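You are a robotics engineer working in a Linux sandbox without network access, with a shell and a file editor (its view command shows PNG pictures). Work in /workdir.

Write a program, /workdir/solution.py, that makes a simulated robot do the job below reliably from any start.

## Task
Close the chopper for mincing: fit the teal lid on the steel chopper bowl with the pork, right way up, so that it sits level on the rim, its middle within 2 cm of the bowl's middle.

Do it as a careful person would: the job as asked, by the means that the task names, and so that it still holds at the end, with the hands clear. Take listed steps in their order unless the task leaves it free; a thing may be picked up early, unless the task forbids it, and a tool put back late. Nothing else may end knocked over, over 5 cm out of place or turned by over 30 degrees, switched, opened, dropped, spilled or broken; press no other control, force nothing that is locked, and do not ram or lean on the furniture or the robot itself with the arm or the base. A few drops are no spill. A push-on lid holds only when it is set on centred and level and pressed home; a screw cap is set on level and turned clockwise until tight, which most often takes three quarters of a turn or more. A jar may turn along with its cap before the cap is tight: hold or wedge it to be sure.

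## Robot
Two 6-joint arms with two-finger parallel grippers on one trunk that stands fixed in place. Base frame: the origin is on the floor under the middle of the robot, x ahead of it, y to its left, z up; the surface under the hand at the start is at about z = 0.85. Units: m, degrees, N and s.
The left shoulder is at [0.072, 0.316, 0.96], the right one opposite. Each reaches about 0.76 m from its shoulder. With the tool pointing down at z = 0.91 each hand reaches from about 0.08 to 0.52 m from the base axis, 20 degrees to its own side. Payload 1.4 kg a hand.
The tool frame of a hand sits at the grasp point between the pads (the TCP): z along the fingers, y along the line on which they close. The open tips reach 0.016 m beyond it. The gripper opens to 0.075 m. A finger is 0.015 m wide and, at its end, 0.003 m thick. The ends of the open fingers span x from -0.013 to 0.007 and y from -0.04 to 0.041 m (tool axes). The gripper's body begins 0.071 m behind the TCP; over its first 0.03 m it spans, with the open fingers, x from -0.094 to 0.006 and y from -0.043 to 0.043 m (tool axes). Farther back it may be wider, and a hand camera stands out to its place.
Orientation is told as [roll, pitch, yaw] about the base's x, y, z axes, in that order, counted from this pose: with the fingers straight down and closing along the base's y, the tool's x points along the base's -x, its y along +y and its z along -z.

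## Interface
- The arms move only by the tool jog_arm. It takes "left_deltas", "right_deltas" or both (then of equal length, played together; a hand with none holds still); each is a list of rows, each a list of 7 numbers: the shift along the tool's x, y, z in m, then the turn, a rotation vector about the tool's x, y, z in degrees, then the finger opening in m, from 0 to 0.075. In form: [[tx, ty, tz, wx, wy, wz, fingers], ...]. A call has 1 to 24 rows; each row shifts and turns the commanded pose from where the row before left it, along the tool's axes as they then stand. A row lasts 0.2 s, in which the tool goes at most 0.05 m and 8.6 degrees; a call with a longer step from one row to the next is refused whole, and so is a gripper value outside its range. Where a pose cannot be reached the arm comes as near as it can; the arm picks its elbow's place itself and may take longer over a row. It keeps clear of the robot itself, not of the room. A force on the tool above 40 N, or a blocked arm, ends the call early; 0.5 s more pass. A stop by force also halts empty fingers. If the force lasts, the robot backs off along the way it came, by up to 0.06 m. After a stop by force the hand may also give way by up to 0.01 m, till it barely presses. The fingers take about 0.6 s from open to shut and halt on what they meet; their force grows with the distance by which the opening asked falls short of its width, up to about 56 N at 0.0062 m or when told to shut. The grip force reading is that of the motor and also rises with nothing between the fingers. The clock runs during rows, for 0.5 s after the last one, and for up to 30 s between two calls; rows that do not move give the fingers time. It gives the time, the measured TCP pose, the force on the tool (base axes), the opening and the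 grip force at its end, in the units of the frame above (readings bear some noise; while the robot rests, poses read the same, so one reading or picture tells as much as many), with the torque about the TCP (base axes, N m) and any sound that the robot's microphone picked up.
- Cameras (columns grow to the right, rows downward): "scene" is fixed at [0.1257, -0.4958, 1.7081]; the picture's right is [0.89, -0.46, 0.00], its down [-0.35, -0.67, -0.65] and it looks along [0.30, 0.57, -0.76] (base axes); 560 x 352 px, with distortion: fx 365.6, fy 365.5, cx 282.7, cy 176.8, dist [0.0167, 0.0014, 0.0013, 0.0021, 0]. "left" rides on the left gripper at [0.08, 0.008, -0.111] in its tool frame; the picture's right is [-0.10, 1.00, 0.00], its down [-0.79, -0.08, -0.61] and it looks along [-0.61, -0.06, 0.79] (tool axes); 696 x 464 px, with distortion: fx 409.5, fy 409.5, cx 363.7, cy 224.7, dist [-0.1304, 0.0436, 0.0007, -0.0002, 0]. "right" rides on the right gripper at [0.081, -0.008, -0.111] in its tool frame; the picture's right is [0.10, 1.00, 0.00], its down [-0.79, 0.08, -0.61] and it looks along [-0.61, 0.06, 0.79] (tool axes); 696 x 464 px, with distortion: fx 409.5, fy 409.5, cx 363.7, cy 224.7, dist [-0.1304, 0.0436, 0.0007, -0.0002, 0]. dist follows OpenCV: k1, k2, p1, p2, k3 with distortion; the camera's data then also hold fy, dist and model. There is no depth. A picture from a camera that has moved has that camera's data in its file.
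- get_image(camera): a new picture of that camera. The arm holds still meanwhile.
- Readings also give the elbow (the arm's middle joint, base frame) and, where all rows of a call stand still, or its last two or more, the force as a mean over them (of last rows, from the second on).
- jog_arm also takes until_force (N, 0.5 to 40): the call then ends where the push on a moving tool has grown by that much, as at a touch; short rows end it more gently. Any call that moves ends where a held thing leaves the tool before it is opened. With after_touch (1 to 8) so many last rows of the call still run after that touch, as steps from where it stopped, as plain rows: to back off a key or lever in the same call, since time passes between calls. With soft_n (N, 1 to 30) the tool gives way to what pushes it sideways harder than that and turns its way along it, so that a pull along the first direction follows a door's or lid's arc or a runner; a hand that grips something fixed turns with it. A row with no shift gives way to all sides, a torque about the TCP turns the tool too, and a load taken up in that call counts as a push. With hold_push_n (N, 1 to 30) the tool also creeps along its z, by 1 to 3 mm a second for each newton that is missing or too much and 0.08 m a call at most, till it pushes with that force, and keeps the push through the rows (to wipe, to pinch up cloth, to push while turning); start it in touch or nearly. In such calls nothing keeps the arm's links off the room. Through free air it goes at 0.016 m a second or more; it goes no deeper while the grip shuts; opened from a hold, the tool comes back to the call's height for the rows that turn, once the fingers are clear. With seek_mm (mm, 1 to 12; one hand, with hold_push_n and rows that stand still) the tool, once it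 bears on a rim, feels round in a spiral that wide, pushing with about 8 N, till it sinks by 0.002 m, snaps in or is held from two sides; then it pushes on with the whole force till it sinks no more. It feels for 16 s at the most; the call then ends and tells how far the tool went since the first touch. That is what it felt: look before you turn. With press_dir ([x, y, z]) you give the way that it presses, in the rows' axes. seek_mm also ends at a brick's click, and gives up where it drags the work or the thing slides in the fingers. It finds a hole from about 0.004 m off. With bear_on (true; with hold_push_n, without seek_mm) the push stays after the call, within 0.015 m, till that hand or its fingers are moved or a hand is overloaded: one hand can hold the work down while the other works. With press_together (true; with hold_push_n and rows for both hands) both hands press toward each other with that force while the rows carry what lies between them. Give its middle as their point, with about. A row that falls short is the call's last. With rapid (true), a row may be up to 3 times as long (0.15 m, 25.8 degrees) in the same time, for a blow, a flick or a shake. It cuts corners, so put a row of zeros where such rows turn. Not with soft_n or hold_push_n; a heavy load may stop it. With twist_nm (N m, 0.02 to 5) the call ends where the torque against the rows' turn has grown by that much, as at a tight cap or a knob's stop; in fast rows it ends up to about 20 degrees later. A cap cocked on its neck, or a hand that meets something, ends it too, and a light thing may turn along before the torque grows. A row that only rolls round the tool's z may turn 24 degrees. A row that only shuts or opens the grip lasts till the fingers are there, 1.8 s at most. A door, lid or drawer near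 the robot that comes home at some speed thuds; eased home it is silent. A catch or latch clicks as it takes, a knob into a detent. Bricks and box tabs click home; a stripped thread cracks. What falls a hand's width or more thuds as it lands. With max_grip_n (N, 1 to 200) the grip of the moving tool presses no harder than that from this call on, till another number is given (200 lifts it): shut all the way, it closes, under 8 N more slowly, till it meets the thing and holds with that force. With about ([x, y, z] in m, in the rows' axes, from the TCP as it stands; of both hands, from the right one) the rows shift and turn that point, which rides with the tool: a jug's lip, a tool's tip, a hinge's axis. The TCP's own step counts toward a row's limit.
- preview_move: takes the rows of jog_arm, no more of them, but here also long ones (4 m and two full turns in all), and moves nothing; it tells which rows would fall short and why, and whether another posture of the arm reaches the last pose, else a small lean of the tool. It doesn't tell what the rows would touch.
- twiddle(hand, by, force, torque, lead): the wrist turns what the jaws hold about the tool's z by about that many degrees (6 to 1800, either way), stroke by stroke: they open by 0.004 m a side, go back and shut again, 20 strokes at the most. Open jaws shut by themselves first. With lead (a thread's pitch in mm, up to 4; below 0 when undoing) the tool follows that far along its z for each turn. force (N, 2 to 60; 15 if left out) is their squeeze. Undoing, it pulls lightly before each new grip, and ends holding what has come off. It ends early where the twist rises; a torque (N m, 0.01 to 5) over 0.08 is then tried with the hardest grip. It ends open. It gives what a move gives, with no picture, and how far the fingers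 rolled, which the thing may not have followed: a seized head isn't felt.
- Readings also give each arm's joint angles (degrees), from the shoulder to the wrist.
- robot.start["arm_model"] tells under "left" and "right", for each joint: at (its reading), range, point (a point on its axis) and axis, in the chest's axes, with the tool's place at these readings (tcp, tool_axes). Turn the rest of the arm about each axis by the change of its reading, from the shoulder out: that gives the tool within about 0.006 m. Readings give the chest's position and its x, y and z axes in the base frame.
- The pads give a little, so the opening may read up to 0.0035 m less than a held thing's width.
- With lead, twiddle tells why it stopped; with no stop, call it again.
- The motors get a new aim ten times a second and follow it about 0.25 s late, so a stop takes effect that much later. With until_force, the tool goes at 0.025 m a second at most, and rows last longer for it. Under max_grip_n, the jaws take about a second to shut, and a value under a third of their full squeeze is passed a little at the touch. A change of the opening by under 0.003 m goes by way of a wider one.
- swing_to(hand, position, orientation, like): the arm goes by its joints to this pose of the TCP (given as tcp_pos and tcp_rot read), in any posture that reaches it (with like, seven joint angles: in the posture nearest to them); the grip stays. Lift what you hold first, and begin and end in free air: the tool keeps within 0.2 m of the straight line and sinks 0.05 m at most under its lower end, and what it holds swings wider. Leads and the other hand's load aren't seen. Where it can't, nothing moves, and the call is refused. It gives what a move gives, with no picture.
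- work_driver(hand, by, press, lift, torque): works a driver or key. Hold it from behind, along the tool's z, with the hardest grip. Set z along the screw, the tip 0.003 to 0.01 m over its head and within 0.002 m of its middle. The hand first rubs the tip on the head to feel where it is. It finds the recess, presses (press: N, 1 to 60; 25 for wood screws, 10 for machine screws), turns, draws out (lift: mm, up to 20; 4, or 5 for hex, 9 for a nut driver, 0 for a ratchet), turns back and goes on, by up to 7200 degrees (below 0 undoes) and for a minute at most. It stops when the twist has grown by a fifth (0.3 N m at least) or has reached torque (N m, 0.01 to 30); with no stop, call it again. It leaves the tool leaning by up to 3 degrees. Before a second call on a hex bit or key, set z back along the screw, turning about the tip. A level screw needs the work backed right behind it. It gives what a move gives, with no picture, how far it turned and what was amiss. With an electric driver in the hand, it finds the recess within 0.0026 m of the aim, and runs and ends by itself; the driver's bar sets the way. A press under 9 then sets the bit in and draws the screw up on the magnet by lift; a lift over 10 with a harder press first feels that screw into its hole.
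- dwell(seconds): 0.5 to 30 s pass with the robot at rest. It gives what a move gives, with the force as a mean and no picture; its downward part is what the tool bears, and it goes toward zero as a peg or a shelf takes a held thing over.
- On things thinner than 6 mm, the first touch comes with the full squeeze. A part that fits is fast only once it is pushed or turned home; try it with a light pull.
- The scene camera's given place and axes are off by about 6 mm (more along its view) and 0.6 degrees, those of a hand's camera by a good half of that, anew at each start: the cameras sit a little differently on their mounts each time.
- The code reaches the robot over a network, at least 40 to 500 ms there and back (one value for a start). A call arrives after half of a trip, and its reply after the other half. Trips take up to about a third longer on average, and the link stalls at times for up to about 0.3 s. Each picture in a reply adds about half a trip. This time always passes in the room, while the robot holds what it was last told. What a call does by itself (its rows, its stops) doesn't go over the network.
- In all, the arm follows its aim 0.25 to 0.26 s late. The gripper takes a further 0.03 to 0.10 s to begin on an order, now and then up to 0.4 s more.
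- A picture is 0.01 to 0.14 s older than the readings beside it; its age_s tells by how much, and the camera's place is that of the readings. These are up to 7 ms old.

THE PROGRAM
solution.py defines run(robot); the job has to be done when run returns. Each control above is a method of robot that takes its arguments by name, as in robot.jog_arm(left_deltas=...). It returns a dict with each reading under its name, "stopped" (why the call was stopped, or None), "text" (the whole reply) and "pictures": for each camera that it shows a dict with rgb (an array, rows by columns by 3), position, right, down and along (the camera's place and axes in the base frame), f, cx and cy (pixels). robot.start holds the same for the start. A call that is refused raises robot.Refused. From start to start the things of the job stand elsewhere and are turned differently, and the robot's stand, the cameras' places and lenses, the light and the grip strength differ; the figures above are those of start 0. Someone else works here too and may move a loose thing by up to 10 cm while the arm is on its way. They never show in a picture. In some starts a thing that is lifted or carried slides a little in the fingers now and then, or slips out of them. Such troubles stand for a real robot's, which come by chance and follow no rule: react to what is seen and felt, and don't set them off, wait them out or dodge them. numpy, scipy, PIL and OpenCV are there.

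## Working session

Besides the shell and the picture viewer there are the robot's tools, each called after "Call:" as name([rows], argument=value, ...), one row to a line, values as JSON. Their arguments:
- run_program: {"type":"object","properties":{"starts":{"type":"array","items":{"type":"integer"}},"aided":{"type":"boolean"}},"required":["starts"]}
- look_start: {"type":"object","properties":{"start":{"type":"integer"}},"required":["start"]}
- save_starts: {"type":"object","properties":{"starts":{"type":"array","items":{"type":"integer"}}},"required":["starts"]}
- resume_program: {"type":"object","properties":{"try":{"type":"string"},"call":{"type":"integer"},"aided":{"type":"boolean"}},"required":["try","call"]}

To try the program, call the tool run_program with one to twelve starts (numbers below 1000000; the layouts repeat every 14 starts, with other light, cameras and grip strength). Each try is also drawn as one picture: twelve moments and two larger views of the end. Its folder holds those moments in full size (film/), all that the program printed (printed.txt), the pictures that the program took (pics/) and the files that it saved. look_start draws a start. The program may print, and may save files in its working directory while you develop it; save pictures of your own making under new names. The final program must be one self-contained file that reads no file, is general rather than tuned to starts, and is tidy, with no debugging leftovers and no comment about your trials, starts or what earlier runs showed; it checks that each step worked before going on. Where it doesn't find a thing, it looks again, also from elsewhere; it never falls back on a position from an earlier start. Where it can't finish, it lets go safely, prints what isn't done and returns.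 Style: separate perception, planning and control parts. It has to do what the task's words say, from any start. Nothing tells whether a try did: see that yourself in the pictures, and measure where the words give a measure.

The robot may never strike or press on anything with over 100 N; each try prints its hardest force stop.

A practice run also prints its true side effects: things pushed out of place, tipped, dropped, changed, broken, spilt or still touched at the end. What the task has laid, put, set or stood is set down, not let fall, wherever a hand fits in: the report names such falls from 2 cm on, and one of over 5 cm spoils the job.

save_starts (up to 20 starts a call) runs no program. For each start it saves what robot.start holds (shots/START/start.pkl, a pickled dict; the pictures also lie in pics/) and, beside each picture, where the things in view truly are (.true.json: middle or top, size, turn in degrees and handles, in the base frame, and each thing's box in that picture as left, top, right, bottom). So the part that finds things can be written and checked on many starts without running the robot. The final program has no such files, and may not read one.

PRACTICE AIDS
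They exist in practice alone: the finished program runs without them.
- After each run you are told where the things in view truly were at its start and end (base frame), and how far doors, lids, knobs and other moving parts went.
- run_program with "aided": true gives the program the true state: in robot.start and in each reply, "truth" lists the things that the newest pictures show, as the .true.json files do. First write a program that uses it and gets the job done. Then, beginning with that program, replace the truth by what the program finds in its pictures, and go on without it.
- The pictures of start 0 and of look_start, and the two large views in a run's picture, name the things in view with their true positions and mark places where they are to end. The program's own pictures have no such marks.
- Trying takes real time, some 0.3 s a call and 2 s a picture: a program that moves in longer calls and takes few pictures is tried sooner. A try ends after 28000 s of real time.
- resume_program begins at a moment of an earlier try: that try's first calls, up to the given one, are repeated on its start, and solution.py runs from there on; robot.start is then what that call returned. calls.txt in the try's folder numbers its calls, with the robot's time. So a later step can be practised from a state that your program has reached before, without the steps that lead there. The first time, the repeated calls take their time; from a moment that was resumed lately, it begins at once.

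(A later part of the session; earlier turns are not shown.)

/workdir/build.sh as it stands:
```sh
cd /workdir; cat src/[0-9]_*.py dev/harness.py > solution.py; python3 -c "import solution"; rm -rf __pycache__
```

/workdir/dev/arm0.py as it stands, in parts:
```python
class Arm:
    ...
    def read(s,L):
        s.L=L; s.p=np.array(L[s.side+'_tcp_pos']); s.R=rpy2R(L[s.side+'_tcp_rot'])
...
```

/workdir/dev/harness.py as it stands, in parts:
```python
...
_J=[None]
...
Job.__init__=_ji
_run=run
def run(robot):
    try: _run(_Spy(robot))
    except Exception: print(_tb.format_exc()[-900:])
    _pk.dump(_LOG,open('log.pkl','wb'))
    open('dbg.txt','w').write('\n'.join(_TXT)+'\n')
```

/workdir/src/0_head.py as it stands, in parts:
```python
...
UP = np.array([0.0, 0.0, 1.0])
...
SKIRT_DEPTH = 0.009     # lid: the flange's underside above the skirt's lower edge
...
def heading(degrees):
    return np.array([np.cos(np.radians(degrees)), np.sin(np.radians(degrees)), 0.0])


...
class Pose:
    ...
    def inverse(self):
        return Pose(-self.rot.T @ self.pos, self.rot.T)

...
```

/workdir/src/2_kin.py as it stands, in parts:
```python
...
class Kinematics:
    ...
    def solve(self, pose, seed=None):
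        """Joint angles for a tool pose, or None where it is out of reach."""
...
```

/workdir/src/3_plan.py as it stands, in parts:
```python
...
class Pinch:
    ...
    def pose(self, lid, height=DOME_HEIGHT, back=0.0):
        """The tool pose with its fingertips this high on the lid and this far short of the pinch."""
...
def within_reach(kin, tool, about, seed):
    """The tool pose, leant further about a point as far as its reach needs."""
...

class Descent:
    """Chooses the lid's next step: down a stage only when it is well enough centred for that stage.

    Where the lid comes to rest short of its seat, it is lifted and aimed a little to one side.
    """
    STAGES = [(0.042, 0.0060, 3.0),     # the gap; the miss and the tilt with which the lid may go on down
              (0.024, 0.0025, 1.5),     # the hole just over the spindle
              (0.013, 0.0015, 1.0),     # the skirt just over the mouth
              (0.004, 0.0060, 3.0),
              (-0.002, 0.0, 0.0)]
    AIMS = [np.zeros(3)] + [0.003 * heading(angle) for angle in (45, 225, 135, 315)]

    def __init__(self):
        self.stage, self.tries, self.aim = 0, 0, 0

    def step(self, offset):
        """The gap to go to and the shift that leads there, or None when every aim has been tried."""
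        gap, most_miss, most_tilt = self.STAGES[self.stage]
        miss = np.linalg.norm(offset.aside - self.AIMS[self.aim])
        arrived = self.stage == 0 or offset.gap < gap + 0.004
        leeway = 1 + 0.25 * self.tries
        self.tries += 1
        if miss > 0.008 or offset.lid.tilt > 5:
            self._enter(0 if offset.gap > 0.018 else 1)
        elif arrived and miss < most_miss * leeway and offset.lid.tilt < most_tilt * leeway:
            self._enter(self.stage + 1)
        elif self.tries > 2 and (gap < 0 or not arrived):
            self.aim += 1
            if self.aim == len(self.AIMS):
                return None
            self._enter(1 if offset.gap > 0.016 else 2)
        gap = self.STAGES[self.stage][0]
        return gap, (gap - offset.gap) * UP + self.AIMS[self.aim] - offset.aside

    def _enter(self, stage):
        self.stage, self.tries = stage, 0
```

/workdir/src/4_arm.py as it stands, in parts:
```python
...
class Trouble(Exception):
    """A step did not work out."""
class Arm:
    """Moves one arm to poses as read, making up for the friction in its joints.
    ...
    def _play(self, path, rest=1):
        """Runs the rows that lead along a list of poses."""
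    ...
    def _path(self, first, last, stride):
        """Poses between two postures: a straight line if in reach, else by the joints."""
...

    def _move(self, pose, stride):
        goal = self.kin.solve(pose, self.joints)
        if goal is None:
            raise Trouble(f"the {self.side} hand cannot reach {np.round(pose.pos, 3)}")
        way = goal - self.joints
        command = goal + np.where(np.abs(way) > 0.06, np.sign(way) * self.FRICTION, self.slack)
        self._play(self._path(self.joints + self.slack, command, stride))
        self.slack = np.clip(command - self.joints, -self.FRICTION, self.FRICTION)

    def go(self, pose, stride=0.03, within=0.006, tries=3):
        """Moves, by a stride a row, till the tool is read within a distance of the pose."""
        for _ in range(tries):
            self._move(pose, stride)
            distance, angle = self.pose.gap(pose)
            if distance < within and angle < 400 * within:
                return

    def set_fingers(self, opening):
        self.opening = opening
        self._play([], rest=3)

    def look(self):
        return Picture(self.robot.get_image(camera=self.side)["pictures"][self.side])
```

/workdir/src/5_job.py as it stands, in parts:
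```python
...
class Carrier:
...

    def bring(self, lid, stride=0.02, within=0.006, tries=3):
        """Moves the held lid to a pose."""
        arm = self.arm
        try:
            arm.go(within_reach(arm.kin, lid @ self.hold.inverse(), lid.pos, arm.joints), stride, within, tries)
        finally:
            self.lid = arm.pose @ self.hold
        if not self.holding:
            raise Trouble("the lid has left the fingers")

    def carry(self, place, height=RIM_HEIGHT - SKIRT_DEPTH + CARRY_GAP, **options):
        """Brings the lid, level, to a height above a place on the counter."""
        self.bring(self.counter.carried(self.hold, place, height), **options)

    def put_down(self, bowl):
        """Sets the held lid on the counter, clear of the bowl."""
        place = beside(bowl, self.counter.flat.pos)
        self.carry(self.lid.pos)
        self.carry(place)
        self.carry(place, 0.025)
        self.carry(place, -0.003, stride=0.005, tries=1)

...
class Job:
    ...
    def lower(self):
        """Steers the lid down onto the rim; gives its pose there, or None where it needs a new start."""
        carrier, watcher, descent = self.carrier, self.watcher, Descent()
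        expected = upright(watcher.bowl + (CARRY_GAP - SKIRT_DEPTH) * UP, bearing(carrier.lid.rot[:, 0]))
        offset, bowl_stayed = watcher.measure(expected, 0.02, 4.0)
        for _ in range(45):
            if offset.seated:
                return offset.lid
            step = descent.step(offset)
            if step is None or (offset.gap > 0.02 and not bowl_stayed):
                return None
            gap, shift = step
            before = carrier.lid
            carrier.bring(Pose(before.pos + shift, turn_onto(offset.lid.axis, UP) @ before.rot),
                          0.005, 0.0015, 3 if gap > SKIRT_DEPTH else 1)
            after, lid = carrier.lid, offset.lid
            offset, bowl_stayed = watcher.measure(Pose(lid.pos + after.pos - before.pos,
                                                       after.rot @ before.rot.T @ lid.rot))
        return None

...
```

```bash
cd /workdir; ls runs; grep -h " r follow_lid" runs/011_start8*/dbg.txt | cut -c1-170; for s in 9 10 11 12 13 0 1; do echo $s; grep -h " r follow_lid" runs/011_start${s}/dbg.txt runs/011_start${s}_*/dbg.txt 2>/dev/null| cut -c1-170; done
```

```text
002_start0
003_start0
004_start0
004_start5
005_start1
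006_start5
007_start2
007_start3
007_start5
008_start2
008_start4
008_start6
008_start7
009_start2
009_start6
010_start2
010_start7
011_start0
011_start1
011_start10
011_start11
011_start12
011_start13
011_start8
011_start9
[13/39 56s] r follow_lid v1.00 m0.77 off [ 5.2 -9.2 57. ] tilt [-1.7 -1.2] wall 0.98 TRUE [ 5. -9. 56.] 2
[14/43 62s] r follow_lid v1.00 m0.83 off [ 0.5 -3.3 44.2] tilt [-0.4  0.4] wall 0.98 TRUE [ 1. -3. 43.] 1
[15/45 64s] r follow_lid v1.00 m0.91 off [ 0.3 -0.4 24.8] tilt [0.3 0.4] wall 0.97 TRUE [ 1.  0. 24.] 1
[16/49 69s] r follow_lid v1.00 m0.97 off [ 1.   0.5 13.9] tilt [-0.2  0.3] wall 0.94 TRUE [ 1.  1. 13.] 0
[17/51 71s] r follow_lid v1.00 m0.92 off [3.6 0.8 9.3] tilt [-1.  0.] wall 0.86 TRUE [3. 1. 8.] 1
[18/53 73s] r follow_lid v1.00 m0.92 off [3.8 0.4 9.3] tilt [-1.1  0.1] wall 0.85 TRUE [4. 1. 8.] 1
[19/55 75s] r follow_lid v1.00 m0.92 off [ 5.4 -0.5  9. ] tilt [-1.6  0.1] wall 0.87 TRUE [5. 0. 8.] 1
[20/59 80s] r follow_lid v1.00 m0.94 off [-1.3  0.4 11.9] tilt [1.  0.1] wall 0.86 TRUE [-1.  1. 11.] 1
[21/61 82s] r follow_lid v1.00 m0.97 off [ 0.8 -0.1 13.6] tilt [0.3 0.1] wall 0.93 TRUE [ 1.  1. 13.] 1
[22/63 84s] r follow_lid v1.00 m0.94 off [ 3.3  1.8 13.1] tilt [-0.1  0.1] wall 0.95 TRUE [ 3.  3. 12.] 0
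[23/65 86s] r follow_lid v1.00 m0.93 off [ 6.4  1.2 10.3] tilt [-1.2  0.4] wall 0.94 TRUE [6. 2. 9.] 1
[24/67 88s] r follow_lid v1.00 m0.93 off [ 8.1  0.7 10. ] tilt [-1.7  0.6] wall 0.93 TRUE [8. 2. 9.] 2
[25/69 90s] r follow_lid v1.00 m0.94 off [ 8.   0.7 10. ] tilt [-1.8  0.5] wall 0.93 TRUE [8. 2. 9.] 1
[26/73 95s] r follow_lid v1.00 m0.91 off [-4.7 -0.5  8.3] tilt [ 1.2 -0.6] wall 0.79 TRUE [-4.  0.  7.] 2
[27/77 99s] r follow_lid v1.00 m0.96 off [-3.8 -2.4 15.5] tilt [-0.1  0.4] wall 0.85 TRUE [-4. -2. 15.] 1
[28/79 102s] r follow_lid v1.00 m0.92 off [-1.1 -3.1  9. ] tilt [-0.5  0.3] wall 0.79 TRUE [-1. -2.  8.] 1
[29/81 104s] r follow_lid v1.00 m0.91 off [-1.4 -3.9  7.7] tilt [-0.2  0.7] wall 0.78 TRUE [-1. -3.  6.] 1
[30/83 106s] r follow_lid v1.00 m0.91 off [ 1.1 -4.9  5.8] tilt [-0.5  1.6] wall 0.73 TRUE [ 1. -3.  5.] 2
[31/85 108s] r follow_lid v1.00 m0.92 off [ 1.1 -4.6  5. ] tilt [-0.6  2.1] wall 0.75 TRUE [ 1. -3.  4.] 2
[32/87 109s] r follow_lid v1.00 m0.88 off [ 1.1 -4.6  4.9] tilt [-0.7  2.1] wall 0.75 TRUE [ 1. -3.  4.] 2
[33/91 114s] r follow_lid v1.00 m0.92 off [-1.8  1.   6.1] tilt [-0.9 -2.6] wall 0.75 TRUE [-2.  1.  5.] 3
[34/95 119s] r follow_lid v1.00 m0.91 off [-5.7  5.3  9.7] tilt [ 0.5 -1.2] wall 0.87 TRUE [-5.  6.  8.] 1
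[35/98 122s] r follow_lid v1.00 m0.94 off [-4.1  1.1 13.7] tilt [-0.1 -0.1] wall 0.87 TRUE [-4.  2. 13.] 0
[36/100 124s] r follow_lid v1.00 m0.91 off [-2.1 -0.3  7.5] tilt [-0.3  0.5] wall 0.79 TRUE [-2.  1.  6.] 1
[37/102 126s] r follow_lid v1.00 m0.92 off [-1.4  1.1  2.1] tilt [-0.3  0.3] wall 0.76 TRUE [-1.  2.  1.] 0
[38/107 134s] r follow_lid v1.00 m0.97 off [-0.6  1.1  1.1] tilt [-0.1 -0.1] wall 0.76 TRUE [-1.  2.  0.] 0
9
[24/94 125s] r follow_lid v1.00 m0.79 off [ 20.1 -24.1  54. ] tilt [ 1.2 -1.4] wall 0.98 TRUE [ 23. -23.  53.] 3
[25/98 131s] r follow_lid v1.00 m0.77 off [ 0.9  0.7 39.5] tilt [0.1 0.4] wall 0.98 TRUE [ 1.  2. 39.] 1
[26/100 133s] r follow_lid v1.00 m0.84 off [-0.   1.4 22.6] tilt [ 0.4 -0.3] wall 0.95 TRUE [ 1.  3. 22.] 1
[27/104 137s] r follow_lid v1.00 m0.83 off [ 0.2  0.3 14.9] tilt [-0.4 -0.1] wall 0.79 TRUE [ 0.  1. 14.] 1
[28/106 139s] r follow_lid v1.00 m0.85 off [-0.2 -1.7  8.2] tilt [-0.4  0.4] wall 0.79 TRUE [0. 0. 8.] 1
[29/108 141s] r follow_lid v1.00 m0.83 off [-1.4 -0.7  2. ] tilt [0.2 0.2] wall 0.64 TRUE [-1.  0.  2.] 1
[30/113 149s] r follow_lid v1.00 m0.87 off [-1.7 -1.2  0.5] tilt [0.1 1.1] wall 0.63 TRUE [-1.  1.  0.] 0
10
[11/38 51s] r follow_lid v1.00 m0.88 off [16.  -5.6 51. ] tilt [ 0.6 -2.3] wall 0.99 TRUE [15. -7. 51.] 3
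[12/41 54s] r follow_lid v1.00 m0.91 off [-1.9 -2.5 40.2] tilt [0.3 0.1] wall 0.99 TRUE [-2. -3. 40.] 1
[13/44 58s] r follow_lid v1.00 m0.86 off [ 1.6 -1.1 24.6] tilt [-0.7  0.1] wall 0.98 TRUE [ 1. -2. 25.] 1
[14/48 62s] r follow_lid v1.00 m0.90 off [0.3 1.6 9.3] tilt [ 0.4 -0.1] wall 0.88 TRUE [ 0.  1. 10.] 1
[15/51 65s] r follow_lid v1.00 m0.89 off [ 0.5  0.8 12.2] tilt [ 0.  -0.2] wall 0.93 TRUE [ 0.  0. 12.] 1
[16/53 66s] r follow_lid v1.00 m0.93 off [0.2 0.4 7.7] tilt [-0.3 -0. ] wall 0.82 TRUE [0. 0. 8.] 1
[17/55 68s] r follow_lid v1.00 m0.92 off [ 1.  -0.8  1.5] tilt [-0.7  0.2] wall 0.71 TRUE [ 0. -1.  2.] 1
[18/60 76s] r follow_lid v1.00 m0.97 off [ 0.8 -1.1 -0.3] tilt [-0.1  0.7] wall 0.73 TRUE [ 1. -1.  0.] 0
11
[12/40 48s] r follow_lid v1.00 m0.83 off [-13.8   2.9  55.4] tilt [ 0.3 -1.3] wall 0.99 TRUE [-13.   3.  54.] 1
[13/43 52s] r follow_lid v1.00 m0.85 off [ 1.2 -1.3 41.9] tilt [-0.2  0.3] wall 0.97 TRUE [ 1. -1. 41.] 1
[14/47 56s] r follow_lid v1.00 m0.88 off [ 0.1 -0.1 28.6] tilt [-0.5  0.6] wall 0.85 TRUE [ 0.  0. 28.] 1
[15/51 60s] r follow_lid v1.00 m0.86 off [ 1.4  0.5 22.8] tilt [ 0.2 -0.1] wall 0.86 TRUE [ 2.  1. 22.] 0
[16/55 63s] r follow_lid v1.00 m0.86 off [-1.1 -1.7 12.7] tilt [-0.   0.2] wall 0.76 TRUE [-1. -1. 12.] 0
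[17/57 64s] r follow_lid v1.00 m0.85 off [-1.4 -1.1 12.9] tilt [-0.  0.] wall 0.75 TRUE [-1. -1. 12.] 0
[18/59 66s] r follow_lid v1.00 m0.85 off [ 0.2 -1.9  6.1] tilt [-0.2  0.2] wall 0.65 TRUE [ 0. -2.  5.] 0
[19/61 68s] r follow_lid v1.00 m0.88 off [ 0.9 -0.4  2. ] tilt [-0.3  0.4] wall 0.63 TRUE [1. 0. 1.] 1
[20/66 76s] r follow_lid v1.00 m0.95 off [ 0.8 -0.4  0.9] tilt [0.3 0.2] wall 0.61 TRUE [2. 0. 0.] 0
12
[12/39 51s] r follow_lid v1.00 m0.74 off [22.2 -7.3 54.3] tilt [-0.6 -0.7] wall 0.99 TRUE [21. -9. 54.] 2
[13/43 57s] r follow_lid v1.00 m0.74 off [ 0.3 -1.5 45.1] tilt [-0.6  0.1] wall 0.99 TRUE [ 0. -2. 45.] 1
[14/47 62s] r follow_lid v1.00 m0.85 off [ 1.6 -0.5 26.6] tilt [-0.8  0.1] wall 0.98 TRUE [ 1. -1. 26.] 1
[15/51 66s] r follow_lid v1.00 m0.86 off [-0.5 -0.5 11. ] tilt [0.2 0. ] wall 0.90 TRUE [ 0.  0. 11.] 1
[16/53 68s] r follow_lid v1.00 m0.90 off [-0.8 -0.1  2.2] tilt [0. 0.] wall 0.68 TRUE [-1.  0.  2.] 1
[17/58 76s] r follow_lid v1.00 m0.95 off [-0.7 -0.  -0.2] tilt [-0.3  0.7] wall 0.78 TRUE [-1.  0.  0.] 0
13
[11/39 49s] r follow_lid v1.00 m0.77 off [11.3 -1.8 52.7] tilt [-0.3 -0.3] wall 0.99 TRUE [11. -2. 52.] 1
[12/43 54s] r follow_lid v1.00 m0.87 off [-0.7  2.  39.9] tilt [ 0.3 -0.1] wall 0.99 TRUE [-1.  1. 40.] 0
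[13/46 56s] r follow_lid v1.00 m0.83 off [-0.4 -2.4 24.2] tilt [-0.2  0.2] wall 0.97 TRUE [-1. -3. 24.] 0
[14/48 58s] r follow_lid v1.00 m0.88 off [-0.7 -1.7 13.4] tilt [-0.   0.2] wall 0.90 TRUE [-1. -2. 13.] 0
[15/51 61s] r follow_lid v1.00 m0.84 off [-0.1 -0.3 13.2] tilt [-0.1  0.1] wall 0.92 TRUE [-1. -1. 13.] 0
[16/53 63s] r follow_lid v1.00 m0.92 off [0.8 0.3 5.5] tilt [-0.2  0.1] wall 0.77 TRUE [0. 0. 6.] 0
[17/55 65s] r follow_lid v1.00 m0.92 off [ 1.5 -0.2  0.2] tilt [-0.1  0.3] wall 0.75 TRUE [1. 0. 0.] 0
[18/60 73s] r follow_lid v1.00 m0.96 off [ 1.6 -0.3  0. ] tilt [-0.2  0.3] wall 0.76 TRUE [1. 0. 0.] 0
0
[12/41 53s] r follow_lid v1.00 m0.86 off [-13.1   8.8  52.2] tilt [ 0.  -1.8] wall 0.99 TRUE [-12.   9.  51.] 2
[13/45 58s] r follow_lid v1.00 m0.79 off [ 1.2 -1.3 39.2] tilt [-0.2  0. ] wall 0.99 TRUE [ 1. -1. 38.] 0
[14/48 61s] r follow_lid v1.00 m0.80 off [ 1.2 -0.9 23. ] tilt [-0.4  0. ] wall 0.97 TRUE [ 1. -1. 22.] 0
[15/52 66s] r follow_lid v1.00 m0.83 off [ 0.5  1.2 15.8] tilt [-0.2  0.2] wall 0.95 TRUE [ 1.  2. 15.] 0
[16/54 68s] r follow_lid v1.00 m0.89 off [2.3 0.8 4.6] tilt [0.  0.2] wall 0.87 TRUE [2. 1. 4.] 0
[17/56 70s] r follow_lid v1.00 m0.89 off [2.3 0.4 0.7] tilt [-0.3  0.3] wall 0.78 TRUE [2. 1. 0.] 0
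[18/61 77s] r follow_lid v1.00 m0.94 off [2.4 0.4 0.6] tilt [-0.3  0.2] wall 0.78 TRUE [2. 1. 0.] 0
1
[12/37 47s] r follow_lid v1.00 m0.71 off [-4.   0.9 58.2] tilt [ 0.2 -0.9] wall 0.98 TRUE [-4.  1. 58.] 1
[13/41 53s] r follow_lid v1.00 m0.88 off [-0.  -1.1 22. ] tilt [-0.3 -0.6] wall 0.94 TRUE [-1. -2. 22.] 1
[14/43 55s] r follow_lid v1.00 m0.81 off [-1.2 -0.7 12.6] tilt [ 0.1 -0.2] wall 0.90 TRUE [-2. -1. 12.] 0
[15/45 57s] r follow_lid v1.00 m0.82 off [ 1.  -0.7  3.9] tilt [-0.3  0.4] wall 0.76 TRUE [ 0. -1.  4.] 0
[16/47 59s] r follow_lid v1.00 m0.87 off [ 2.1 -0.9  0.4] tilt [-0.3  0.3] wall 0.69 TRUE [ 1. -1.  0.] 0
[17/52 67s] r follow_lid v1.00 m0.91 off [ 2.3 -0.8 -0.1] tilt [-0.2  0.2] wall 0.67 TRUE [ 1. -1.  0.] 0
```

```bash
cd /workdir; python3 - <<'E'
import re
p='src/4_arm.py'; s=open(p).read()
old=s[s.index("    def _move(self, pose, stride):"):s.index("    def set_fingers")]
new='''    def _move(self, pose, stride):
        """Takes up the slack of the joints, then moves along a line; gives how far they stay behind."""
        goal = self.kin.solve(pose, self.joints)
        if goal is None:
            raise Trouble(f"the {self.side} hand cannot reach {np.round(pose.pos, 3)}")
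        way = goal - self.joints
        lead = np.where(np.abs(way) > 0.06, np.sign(way) * self.FRICTION, self._loose(self.slack))
        self._play(self._path(self.joints + self.slack, self.joints + lead, 0.03)[:-1]
                   + self._path(self.joints + lead, goal + lead, stride))
        return goal + lead - self.joints

    def _loose(self, slack):
        return np.clip(slack, -self.FRICTION, self.FRICTION)

    def go(self, pose, stride=0.03, within=0.006, tries=3):
        """Moves, by a stride a row, till the tool is read within a distance of the pose."""
        for _ in range(tries):
            self.slack = self._loose(self._move(pose, stride))
            distance, angle = self.pose.gap(pose)
            if distance < within and angle < 400 * within:
                return

    def ease(self, pose):
        """Moves slowly toward a pose that may lie beyond a touch; the next move takes the push off again."""
        self.slack = self._move(pose, 0.004)

'''
s=s.replace(old,new); open(p,'w').write(s)

p='src/3_plan.py'; s=open(p).read()
old=s[s.index("class Descent:"):]
new='''class Descent:
    """Chooses the lid's next step: down a stage only when it is well enough centred for that stage.

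    A lid that is caught on the way is lifted and tried again, in the end aimed a little to one side.
    """
    STAGES = [(0.042, 0.0060, 3.0),     # the gap; the miss and the tilt with which the lid may go on down
              (0.024, 0.0025, 1.5),     # the hole just over the spindle
              (0.014, 0.0015, 1.0),     # the skirt just over the mouth
              (0.004, 0.0030, 1.5),
              (-0.002, 0.0030, 1.5),
              (-0.005, 0.0, 0.0)]
    AIMS = [np.zeros(3)] * 3 + [0.002 * heading(angle) for angle in (45, 225, 135, 315)]

    def __init__(self):
        self.stage, self.tries, self.aim = 0, 0, 0

    def step(self, offset):
        """The gap to go to and the shift that leads there, or None when every aim has been tried."""
        gap, most_miss, most_tilt = self.STAGES[self.stage]
        miss = np.linalg.norm(offset.aside - self.AIMS[self.aim])
        leeway = 1 + 0.25 * self.tries
        centred = miss < most_miss * leeway and offset.lid.tilt < most_tilt * leeway
        arrived = self.stage == 0 or offset.gap < max(gap + 0.004, SKIRT_DEPTH + 0.003)
        self.tries += 1
        if miss > 0.008 or offset.lid.tilt > 5:
            self._enter(0 if offset.gap > 0.018 else 1)
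        elif arrived and centred:
            self._enter(self.stage + 1)
        elif gap < SKIRT_DEPTH or (self.tries > 2 and not arrived):
            self.aim += 1
            if self.aim == len(self.AIMS):
                return None
            self._enter(1 if offset.gap > 0.017 else 2)
        gap = self.STAGES[self.stage][0]
        return gap, (gap - offset.gap) * UP + self.AIMS[self.aim] - offset.aside

    def _enter(self, stage):
        self.stage, self.tries = stage, 0
'''
s=s.replace(old,new); open(p,'w').write(s)

p='src/5_job.py'; s=open(p).read()
old=s[s.index("    def bring(self"):s.index("    def carry(self")]
new='''    def bring(self, lid, stride=0.02, within=0.006, touching=False):
        """Moves the held lid to a pose, or toward one where it may touch something."""
        arm = self.arm
        tool = within_reach(arm.kin, lid @ self.hold.inverse(), lid.pos, arm.joints)
        try:
            if touching:
                arm.ease(tool)
            else:
                arm.go(tool, stride, within)
        finally:
            self.lid = arm.pose @ self.hold
        if not self.holding:
            raise Trouble("the lid has left the fingers")

'''
s=s.replace(old,new)
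s=s.replace("self.carry(place, -0.003, stride=0.005, tries=1)","self.carry(place, -0.004, touching=True)")
s=s.replace("0.005, 0.0015, 3 if gap > SKIRT_DEPTH else 1)","0.005, 0.0015, touching=gap < SKIRT_DEPTH)")
open(p,'w').write(s)

p='dev/harness.py'; s=open(p).read()
s=s.replace("_run=run\n","""_MV=[]
_mv=Arm._move
def _mv2(s,pose,stride):
    j0=s.joints.copy(); sl=s.slack.copy(); r=_mv(s,pose,stride); g=s.kin.solve(pose,j0)
    _MV.append(dict(side=s.side,call=_N[0],j0=j0,slack=sl,goal=g,lead=r+s.joints-g,j1=s.joints.copy(),stride=stride,width=s.width,op=s.opening,err=s.pose.pos-pose.pos,force=s.force,held=_J[0].carrier.holding))
    return r
Arm._move=_mv2
_run=run
""").replace("    _pk.dump(_LOG","    _pk.dump(_MV,open('mv.pkl','wb'))\n    _pk.dump(_LOG")
open(p,'w').write(s)
E
sh build.sh
```

```text
(no output)
```

Call:
run_program(starts=[8,14,15,16,17,18,19,20], aided=true)

```text
start 8: the program ran to its end; ended at 87 s after 58 calls; force stops 0; side effects: none; picture: runs/012_start8/film.png
truly, at the start (base frame, m): teal chopper lid middle [0.558, 0.349, 0.871], turned -90.0 degrees; chopper bowl rim top [0.531, 0.031, 0.98], turned -90.0 degrees; cooker more key middle [0.553, -0.303, 0.91], slid to -0.0 (shut 0.0, open 0.002); cooker power key middle [0.553, -0.336, 0.91], slid to -0.0 (shut 0.0, open 0.002); black induction cooker middle [0.707, -0.227, 0.88], turned -90.0 degrees; shallow steel pan middle [0.688, -0.498, 0.896], turned -90.0 degrees; domed steel lid middle [0.688, -0.498, 0.963], turned -90.0 degrees; white chopper spindle middle [0.531, 0.031, 0.931], turned -90.0 degrees; steel chopper bowl middle [0.531, 0.031, 0.916], turned -66.0 degrees; steel stock pot middle [0.755, -0.226, 1.005], turned -90.0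 degrees; top left drawer unit drawer middle [0.682, -0.075, 0.721], slid to 0.0 (shut 0.0, open 0.495); yellow gas hose middle [0.64, 0.554, 0.827]; dark steel tray middle [0.705, -0.569, 0.858], turned -90.0 degrees
truly, at the end (base frame, m): teal chopper lid middle [0.531, 0.031, 0.992], turned -134.0 degrees; chopper bowl rim top [0.531, 0.031, 0.98], turned -90.0 degrees; steel chopper bowl middle [0.531, 0.031, 0.916], turned -66.0 degrees; cooker less key middle [0.553, -0.272, 0.91], slid to -0.0 (shut 0.0, open 0.002); white chopper spindle middle [0.531, 0.031, 0.931], turned -90.0 degrees; cooker more key middle [0.553, -0.303, 0.91], slid to -0.0 (shut 0.0, open 0.002); cooker power key middle [0.553, -0.336, 0.91], slid to -0.0 (shut 0.0, open 0.002); steel stock pot middle [0.755, -0.226, 1.005], turned -90.0 degrees; black induction cooker middle [0.707, -0.227, 0.88], turned -90.0 degrees
truly, parts that move: cooker more key slides from 0 (shut) to 2 (open) mm: -0 at the start, -0 to -0 on the way, -0 at the end; cooker power key slides from 0 (shut) to 2 (open) mm: -0 at the start, -0 to -0 on the way, -0 at the end; top left drawer unit drawer slides from 0 (shut) to 495 (open) mm: 0 at the start, 0 to 0 on the way, 0 at the end; cooker less key slides from 0 (shut) to 2 (open) mm: -0 at the start, -0 to -0 on the way, -0 at the end; pulse key slides from 0 (shut) to 3 (open) mm: -0 at the start, -0 to -0 on the way, -0 at the end; round middle key slides from 0 (shut) to 3 (open) mm: -0 at the start, -0 to -0 on the way, -0 at the end; crescent key slides from 0 (shut) to 3 (open) mm: -0 at the start, -0 to -0 on the way, -0 at the end
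The chopper is closed: the lid lies 0.5 mm off centre, 1.1 mm above its seat and tilted by 0.2 degrees.

start 14: the program ran to its end; ended at 74 s after 57 calls; force stops 0; side effects: none; picture: runs/012_start14/film.png
truly, at the start (base frame, m): teal chopper lid middle [0.564, 0.332, 0.871], turned -90.0 degrees; chopper bowl rim top [0.531, 0.031, 0.98], turned -90.0 degrees; cooker more key middle [0.553, -0.303, 0.91], slid to -0.0 (shut 0.0, open 0.002); cooker power key middle [0.553, -0.336, 0.91], slid to -0.0 (shut 0.0, open 0.002); black induction cooker middle [0.707, -0.227, 0.88], turned -90.0 degrees; shallow steel pan middle [0.688, -0.498, 0.896], turned -90.0 degrees; domed steel lid middle [0.688, -0.498, 0.963], turned -90.0 degrees; white chopper spindle middle [0.531, 0.031, 0.931], turned -90.0 degrees; steel chopper bowl middle [0.531, 0.031, 0.916], turned -66.0 degrees; steel stock pot middle [0.755, -0.226, 1.005], turned -90.0 degrees; yellow gas hose middle [0.64, 0.554, 0.827]; top left drawer unit drawer middle [0.682, -0.075, 0.721], slid to 0.0 (shut 0.0, open 0.495); dark steel tray middle [0.705, -0.569, 0.858], turned -90.0 degrees
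truly, at the end (base frame, m): teal chopper lid middle [0.532, 0.03, 0.992], turned -130.0 degrees; chopper bowl rim top [0.531, 0.031, 0.98], turned -90.0 degrees; cooker less key middle [0.553, -0.272, 0.91], slid to -0.0 (shut 0.0, open 0.002); cooker more key middle [0.553, -0.303, 0.91], slid to -0.0 (shut 0.0, open 0.002); steel chopper bowl middle [0.531, 0.031, 0.916], turned -66.0 degrees; cooker power key middle [0.553, -0.336, 0.91], slid to -0.0 (shut 0.0, open 0.002); white chopper spindle middle [0.531, 0.031, 0.931], turned -90.0 degrees; steel stock pot middle [0.755, -0.226, 1.005], turned -90.0 degrees; black induction cooker middle [0.707, -0.227, 0.88], turned -90.0 degrees; domed steel lid middle [0.688, -0.498, 0.963], turned -90.0 degrees
truly, parts that move: cooker more key slides from 0 (shut) to 2 (open) mm: -0 at the start, -0 to -0 on the way, -0 at the end; cooker power key slides from 0 (shut) to 2 (open) mm: -0 at the start, -0 to -0 on the way, -0 at the end; top left drawer unit drawer slides from 0 (shut) to 495 (open) mm: 0 at the start, 0 to 0 on the way, 0 at the end; cooker less key slides from 0 (shut) to 2 (open) mm: -0 at the start, -0 to -0 on the way, -0 at the end; pulse key slides from 0 (shut) to 3 (open) mm: -0 at the start, -0 to -0 on the way, -0 at the end; round middle key slides from 0 (shut) to 3 (open) mm: -0 at the start, -0 to -0 on the way, -0 at the end; crescent key slides from 0 (shut) to 3 (open) mm: -0 at the start, -0 to -0 on the way, -0 at the end
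The chopper is closed: the lid lies 2.1 mm off centre, -0.0 mm above its seat and tilted by 0.3 degrees.

start 15: the program ran to its end; ended at 161 s after 105 calls; force stops 0; side effects: none; picture: runs/012_start15/film.png
truly, at the start (base frame, m): teal chopper lid middle [0.523, 0.331, 0.871], turned -90.0 degrees; chopper bowl rim top [0.481, 0.031, 0.98], turned -90.0 degrees; cooker less key middle [0.503, -0.272, 0.91], slid to -0.0 (shut 0.0, open 0.002); black induction cooker middle [0.657, -0.227, 0.88], turned -90.0 degrees; shallow steel pan middle [0.638, -0.498, 0.896], turned -90.0 degrees; domed steel lid middle [0.638, -0.498, 0.963], turned -90.0 degrees; steel stock pot middle [0.705, -0.226, 1.005], turned -90.0 degrees; white chopper spindle middle [0.481, 0.031, 0.931], turned -90.0 degrees; steel chopper bowl middle [0.481, 0.031, 0.916], turned -66.0 degrees; yellow gas hose middle [0.59, 0.554, 0.827]; dark steel tray middle [0.655, -0.569, 0.858], turned -90.0 degrees; second left drawer unit drawer middle [0.632, -0.075, 0.579], slid to 0.0 (shut 0.0, open 0.495)
truly, at the end (base frame, m): teal chopper lid middle [0.482, 0.029, 0.992], turned -104.0 degrees; chopper bowl rim top [0.481, 0.031, 0.98], turned -90.0 degrees; steel chopper bowl middle [0.481, 0.031, 0.916], turned -66.0 degrees; white chopper spindle middle [0.481, 0.031, 0.931], turned -90.0 degrees; steel stock pot middle [0.705, -0.226, 1.005], turned -90.0 degrees; black induction cooker middle [0.657, -0.227, 0.88], turned -90.0 degrees; domed steel lid middle [0.638, -0.498, 0.963], turned -90.0 degrees; yellow gas hose middle [0.59, 0.554, 0.827]
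truly, parts that move: cooker less key slides from 0 (shut) to 2 (open) mm: -0 at the start, -0 to -0 on the way, -0 at the end; second left drawer unit drawer slides from 0 (shut) to 495 (open) mm: 0 at the start, 0 to 0 on the way, 0 at the end; crescent key slides from 0 (shut) to 3 (open) mm: -0 at the start, -0 to -0 on the way, -0 at the end; pulse key slides from 0 (shut) to 3 (open) mm: -0 at the start, -0 to -0 on the way, -0 at the end; round middle key slides from 0 (shut) to 3 (open) mm: -0 at the start, -0 to -0 on the way, -0 at the end; interlock pin slides from 0 (shut) to 5 (open) mm: -0 at the start, -0 to -0 on the way, -0 at the end
Trouble: the lid has left the fingers.
Trouble: the lid lies upside down.
   !! 57 88.0 stopped in row 9 (left hand): the held thing left the tool; the commanded pose is now the measured one []
Trouble: stopped in row 9 (left hand): the held thing left the tool; the commanded pose is now the measured one.
The chopper is closed: the lid lies 2.0 mm off centre, 0.3 mm above its seat and tilted by 0.1 degrees.

start 16: the program ran to its end; ended at 65 s after 49 calls; force stops 0; side effects: none; picture: runs/012_start16/film.png
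truly, at the start (base frame, m): teal chopper lid middle [0.528, 0.334, 0.871], turned -90.0 degrees; chopper bowl rim top [0.481, 0.031, 0.98], turned -90.0 degrees; black induction cooker middle [0.657, -0.227, 0.88], turned -90.0 degrees; shallow steel pan middle [0.638, -0.498, 0.896], turned -90.0 degrees; domed steel lid middle [0.638, -0.498, 0.963], turned -90.0 degrees; steel stock pot middle [0.705, -0.226, 1.005], turned -90.0 degrees; white chopper spindle middle [0.481, 0.031, 0.931], turned -90.0 degrees; steel chopper bowl middle [0.481, 0.031, 0.916], turned -66.0 degrees; yellow gas hose middle [0.59, 0.554, 0.827]; dark steel tray middle [0.655, -0.569, 0.858], turned -90.0 degrees; second left drawer unit drawer middle [0.632, -0.075, 0.579], slid to 0.0 (shut 0.0, open 0.495)
truly, at the end (base frame, m): teal chopper lid middle [0.482, 0.03, 0.992], turned -126.0 degrees; chopper bowl rim top [0.481, 0.031, 0.98], turned -90.0 degrees; cooker less key middle [0.503, -0.272, 0.91], slid to -0.0 (shut 0.0, open 0.002); steel chopper bowl middle [0.481, 0.031, 0.916], turned -66.0 degrees; cooker more key middle [0.503, -0.303, 0.91], slid to -0.0 (shut 0.0, open 0.002); white chopper spindle middle [0.481, 0.031, 0.931], turned -90.0 degrees; cooker power key middle [0.503, -0.336, 0.91], slid to -0.0 (shut 0.0, open 0.002); steel stock pot middle [0.705, -0.226, 1.005], turned -90.0 degrees; black induction cooker middle [0.657, -0.227, 0.88], turned -90.0 degrees; yellow gas hose middle [0.59, 0.554, 0.827]
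truly, parts that move: second left drawer unit drawer slides from 0 (shut) to 495 (open) mm: 0 at the start, 0 to 0 on the way, 0 at the end; cooker power key slides from 0 (shut) to 2 (open) mm: -0 at the start, -0 to -0 on the way, -0 at the end; cooker less key slides from 0 (shut) to 2 (open) mm: -0 at the start, -0 to -0 on the way, -0 at the end; cooker more key slides from 0 (shut) to 2 (open) mm: -0 at the start, -0 to -0 on the way, -0 at the end; pulse key slides from 0 (shut) to 3 (open) mm: -0 at the start, -0 to -0 on the way, -0 at the end; round middle key slides from 0 (shut) to 3 (open) mm: -0 at the start, -0 to -0 on the way, -0 at the end; crescent key slides from 0 (shut) to 3 (open) mm: -0 at the start, -0 to -0 on the way, -0 at the end
The chopper is closed: the lid lies 2.3 mm off centre, -0.2 mm above its seat and tilted by 0.4 degrees.

start 17: the program ran to its end; ended at 113 s after 81 calls; force stops 0; side effects: none; picture: runs/012_start17/film.png
truly, at the start (base frame, m): teal chopper lid middle [0.532, 0.343, 0.871], turned -90.0 degrees; chopper bowl rim top [0.481, 0.031, 0.98], turned -90.0 degrees; black induction cooker middle [0.657, -0.227, 0.88], turned -90.0 degrees; shallow steel pan middle [0.638, -0.498, 0.896], turned -90.0 degrees; domed steel lid middle [0.638, -0.498, 0.963], turned -90.0 degrees; steel stock pot middle [0.705, -0.226, 1.005], turned -90.0 degrees; white chopper spindle middle [0.481, 0.031, 0.931], turned -90.0 degrees; steel chopper bowl middle [0.481, 0.031, 0.916], turned -66.0 degrees; orange gas valve middle [0.013, 0.438, 0.655], turned to 0.0 degrees (shut 0.0, open 180.0); yellow gas hose middle [0.59, 0.554, 0.827]; top left drawer unit drawer middle [0.632, -0.075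, 0.721], slid to 0.0 (shut 0.0, open 0.495); dark steel tray middle [0.655, -0.569, 0.858], turned -90.0 degrees; dark red dishcloth middle [0.567, -0.682, 0.86], its own corners [[0.506, -0.617, 0.857], [0.505, -0.742, 0.857], [0.51, -0.745, 0.863], [0.509, -0.62, 0.863]], 52% lying open; second left drawer unit drawer middle [0.632, -0.075, 0.579], slid to 0.0 (shut 0.0, open 0.495)
truly, at the end (base frame, m): teal chopper lid middle [0.481, 0.031, 0.992], turned -130.0 degrees; chopper bowl rim top [0.481, 0.031, 0.98], turned -90.0 degrees; steel chopper bowl middle [0.481, 0.031, 0.916], turned -66.0 degrees; white chopper spindle middle [0.481, 0.031, 0.931], turned -90.0 degrees; steel stock pot middle [0.705, -0.226, 1.005], turned -90.0 degrees; black induction cooker middle [0.657, -0.227, 0.88], turned -90.0 degrees; yellow gas hose middle [0.59, 0.554, 0.827]; domed steel lid middle [0.638, -0.498, 0.963], turned -90.0 degrees
truly, parts that move: orange gas valve turns from 0 (shut) to 180 (open) degrees: 0 at the start, 0 to 0 on the way, 0 at the end; top left drawer unit drawer slides from 0 (shut) to 495 (open) mm: 0 at the start, 0 to 0 on the way, 0 at the end; second left drawer unit drawer slides from 0 (shut) to 495 (open) mm: 0 at the start, 0 to 0 on the way, 0 at the end; pulse key slides from 0 (shut) to 3 (open) mm: -0 at the start, -0 to -0 on the way, -0 at the end; round middle key slides from 0 (shut) to 3 (open) mm: -0 at the start, -0 to -0 on the way, -0 at the end; crescent key slides from 0 (shut) to 3 (open) mm: -0 at the start, -0 to -0 on the way, -0 at the end; interlock pin slides from 0 (shut) to 5 (open) mm: -0 at the start, -0 to -0 on the way, -0 at the end
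   !! 31 44.2 stopped in row 2 (left hand): the held thing left the tool; the commanded pose is now the measured one []
Trouble: stopped in row 2 (left hand): the held thing left the tool; the commanded pose is now the measured one.
The chopper is closed: the lid lies 0.6 mm off centre, -0.8 mm above its seat and tilted by 0.7 degrees.

start 18: the program ran to its end; ended at 100 s after 56 calls; force stops 0; side effects: none; picture: runs/012_start18/film.png
truly, at the start (base frame, m): teal chopper lid middle [0.556, 0.349, 0.871], turned -90.0 degrees; chopper bowl rim top [0.531, 0.031, 0.98], turned -90.0 degrees; black induction cooker middle [0.707, -0.227, 0.88], turned -90.0 degrees; orange gas valve middle [0.063, 0.438, 0.655], turned to 0.0 degrees (shut 0.0, open 180.0); shallow steel pan middle [0.688, -0.498, 0.896], turned -90.0 degrees; domed steel lid middle [0.688, -0.498, 0.963], turned -90.0 degrees; white chopper spindle middle [0.531, 0.031, 0.931], turned -90.0 degrees; steel chopper bowl middle [0.531, 0.031, 0.916], turned -66.0 degrees; steel stock pot middle [0.755, -0.226, 1.005], turned -90.0 degrees; top left drawer unit drawer middle [0.682, -0.075, 0.721], slid to 0.0 (shut 0.0, open 0.495); yellow gas hose middle [0.64, 0.554, 0.827]; dark steel tray middle [0.705, -0.569, 0.858], turned -90.0 degrees; dark red dishcloth middle [0.617, -0.682, 0.86], its own corners [[0.556, -0.617, 0.857], [0.555, -0.742, 0.857], [0.56, -0.745, 0.863], [0.559, -0.62, 0.863]], 52% lying open
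truly, at the end (base frame, m): teal chopper lid middle [0.53, 0.031, 0.992], turned -125.0 degrees; chopper bowl rim top [0.531, 0.031, 0.98], turned -90.0 degrees; cooker less key middle [0.553, -0.272, 0.91], slid to -0.0 (shut 0.0, open 0.002); steel chopper bowl middle [0.531, 0.031, 0.916], turned -66.0 degrees; white chopper spindle middle [0.531, 0.031, 0.931], turned -90.0 degrees; steel stock pot middle [0.755, -0.226, 1.005], turned -90.0 degrees; black induction cooker middle [0.707, -0.227, 0.88], turned -90.0 degrees
truly, parts that move: orange gas valve turns from 0 (shut) to 180 (open) degrees: 0 at the start, 0 to 0 on the way, 0 at the end; top left drawer unit drawer slides from 0 (shut) to 495 (open) mm: 0 at the start, 0 to 0 on the way, 0 at the end; pulse key slides from 0 (shut) to 3 (open) mm: -0 at the start, -0 to -0 on the way, -0 at the end; round middle key slides from 0 (shut) to 3 (open) mm: -0 at the start, -0 to -0 on the way, -0 at the end; crescent key slides from 0 (shut) to 3 (open) mm: -0 at the start, -0 to -0 on the way, -0 at the end; cooker less key slides from 0 (shut) to 2 (open) mm: -0 at the start, -0 to -0 on the way, -0 at the end
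The chopper is closed: the lid lies 1.1 mm off centre, 0.1 mm above its seat and tilted by 0.5 degrees.

start 19: the program ran to its end; ended at 87 s after 60 calls; force stops 0; side effects: none; picture: runs/012_start19/film.png
truly, at the start (base frame, m): teal chopper lid middle [0.625, 0.291, 0.871], turned -90.0 degrees; chopper bowl rim top [0.581, -0.019, 0.98], turned -90.0 degrees; white chopper spindle middle [0.581, -0.019, 0.931], turned -90.0 degrees; steel chopper bowl middle [0.581, -0.019, 0.916], turned -66.0 degrees; black induction cooker middle [0.757, -0.277, 0.88], turned -90.0 degrees; yellow gas hose middle [0.69, 0.504, 0.827]; top left drawer unit drawer middle [0.732, -0.125, 0.721], slid to 0.0 (shut 0.0, open 0.495); steel stock pot middle [0.805, -0.276, 1.005], turned -90.0 degrees; shallow steel pan middle [0.738, -0.548, 0.896], turned -90.0 degrees; cereal bowl middle [0.642, 0.315, 0.524], turned -98.0 degrees
truly, at the end (base frame, m): teal chopper lid middle [0.581, -0.021, 0.992], turned -119.0 degrees; chopper bowl rim top [0.581, -0.019, 0.98], turned -90.0 degrees; cooker less key middle [0.603, -0.322, 0.91], slid to -0.0 (shut 0.0, open 0.002); steel chopper bowl middle [0.581, -0.019, 0.916], turned -66.0 degrees; cooker more key middle [0.603, -0.353, 0.91], slid to -0.0 (shut 0.0, open 0.002); white chopper spindle middle [0.581, -0.019, 0.931], turned -90.0 degrees; steel stock pot middle [0.805, -0.276, 1.005], turned -90.0 degrees; black induction cooker middle [0.757, -0.277, 0.88], turned -90.0 degrees
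truly, parts that move: top left drawer unit drawer slides from 0 (shut) to 495 (open) mm: 0 at the start, 0 to 0 on the way, 0 at the end; cooker less key slides from 0 (shut) to 2 (open) mm: -0 at the start, -0 to -0 on the way, -0 at the end; cooker more key slides from 0 (shut) to 2 (open) mm: -0 at the start, -0 to -0 on the way, -0 at the end; cooker power key slides from 0 (shut) to 2 (open) mm: -0 at the start, -0 to -0 on the way, -0 at the end; pulse key slides from 0 (shut) to 3 (open) mm: -0 at the start, -0 to -0 on the way, -0 at the end; round middle key slides from 0 (shut) to 3 (open) mm: -0 at the start, -0 to -0 on the way, -0 at the end; crescent key slides from 0 (shut) to 3 (open) mm: -0 at the start, -0 to -0 on the way, -0 at the end
The chopper is closed: the lid lies 2.1 mm off centre, -0.3 mm above its seat and tilted by 0.7 degrees.

start 20: the program ran to its end; ended at 561 s after 244 calls; force stops 0; side effects: none; picture: runs/012_start20/film.png
truly, at the start (base frame, m): teal chopper lid middle [0.509, 0.346, 0.871], turned -90.0 degrees; chopper bowl rim top [0.481, 0.031, 0.98], turned -90.0 degrees; cooker more key middle [0.503, -0.303, 0.91], slid to -0.0 (shut 0.0, open 0.002); cooker power key middle [0.503, -0.336, 0.91], slid to -0.0 (shut 0.0, open 0.002); cooker less key middle [0.503, -0.272, 0.91], slid to -0.0 (shut 0.0, open 0.002); black induction cooker middle [0.657, -0.227, 0.88], turned -90.0 degrees; shallow steel pan middle [0.638, -0.498, 0.896], turned -90.0 degrees; domed steel lid middle [0.638, -0.498, 0.963], turned -90.0 degrees; steel stock pot middle [0.705, -0.226, 1.005], turned -90.0 degrees; white chopper spindle middle [0.481, 0.031, 0.931], turned -90.0 degrees; steel chopper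 bowl middle [0.481, 0.031, 0.916], turned -66.0 degrees; orange gas valve middle [0.013, 0.438, 0.655], turned to 0.0 degrees (shut 0.0, open 180.0); yellow gas hose middle [0.59, 0.554, 0.827]; dark steel tray middle [0.655, -0.569, 0.858], turned -90.0 degrees; second left drawer unit drawer middle [0.632, -0.075, 0.579], slid to 0.0 (shut 0.0, open 0.495)
truly, at the end (base frame, m): teal chopper lid middle [0.509, 0.346, 0.871], turned -90.0 degrees; chopper bowl rim top [0.481, 0.031, 0.98], turned -90.0 degrees; cooker less key middle [0.503, -0.272, 0.91], slid to -0.0 (shut 0.0, open 0.002); steel chopper bowl middle [0.481, 0.031, 0.916], turned -66.0 degrees; cooker more key middle [0.503, -0.303, 0.91], slid to -0.0 (shut 0.0, open 0.002); white chopper spindle middle [0.481, 0.031, 0.931], turned -90.0 degrees; cooker power key middle [0.503, -0.336, 0.91], slid to -0.0 (shut 0.0, open 0.002); steel stock pot middle [0.705, -0.226, 1.005], turned -90.0 degrees; black induction cooker middle [0.657, -0.227, 0.88], turned -90.0 degrees
truly, parts that move: cooker more key slides from 0 (shut) to 2 (open) mm: -0 at the start, -0 to -0 on the way, -0 at the end; cooker power key slides from 0 (shut) to 2 (open) mm: -0 at the start, -0 to -0 on the way, -0 at the end; cooker less key slides from 0 (shut) to 2 (open) mm: -0 at the start, -0 to -0 on the way, -0 at the end; orange gas valve turns from 0 (shut) to 180 (open) degrees: 0 at the start, 0 to 0 on the way, 0 at the end; second left drawer unit drawer slides from 0 (shut) to 495 (open) mm: 0 at the start, 0 to 0 on the way, 0 at the end; pulse key slides from 0 (shut) to 3 (open) mm: -0 at the start, -0 to -0 on the way, -0 at the end; round middle key slides from 0 (shut) to 3 (open) mm: -0 at the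 start, -0 to -0 on the way, -0 at the end; crescent key slides from 0 (shut) to 3 (open) mm: -0 at the start, -0 to -0 on the way, -0 at the end
Trouble: the lid was not found.
Trouble: the lid was not found.
Trouble: the lid was not found.
Trouble: the lid was not found.
Trouble: the lid was not found.
Trouble: the lid was not found.
Trouble: the lid was not found.
Trouble: the lid was not found.
Trouble: the lid was not found.
Trouble: the lid was not found.
Not done: the lid does not sit on the bowl.
```

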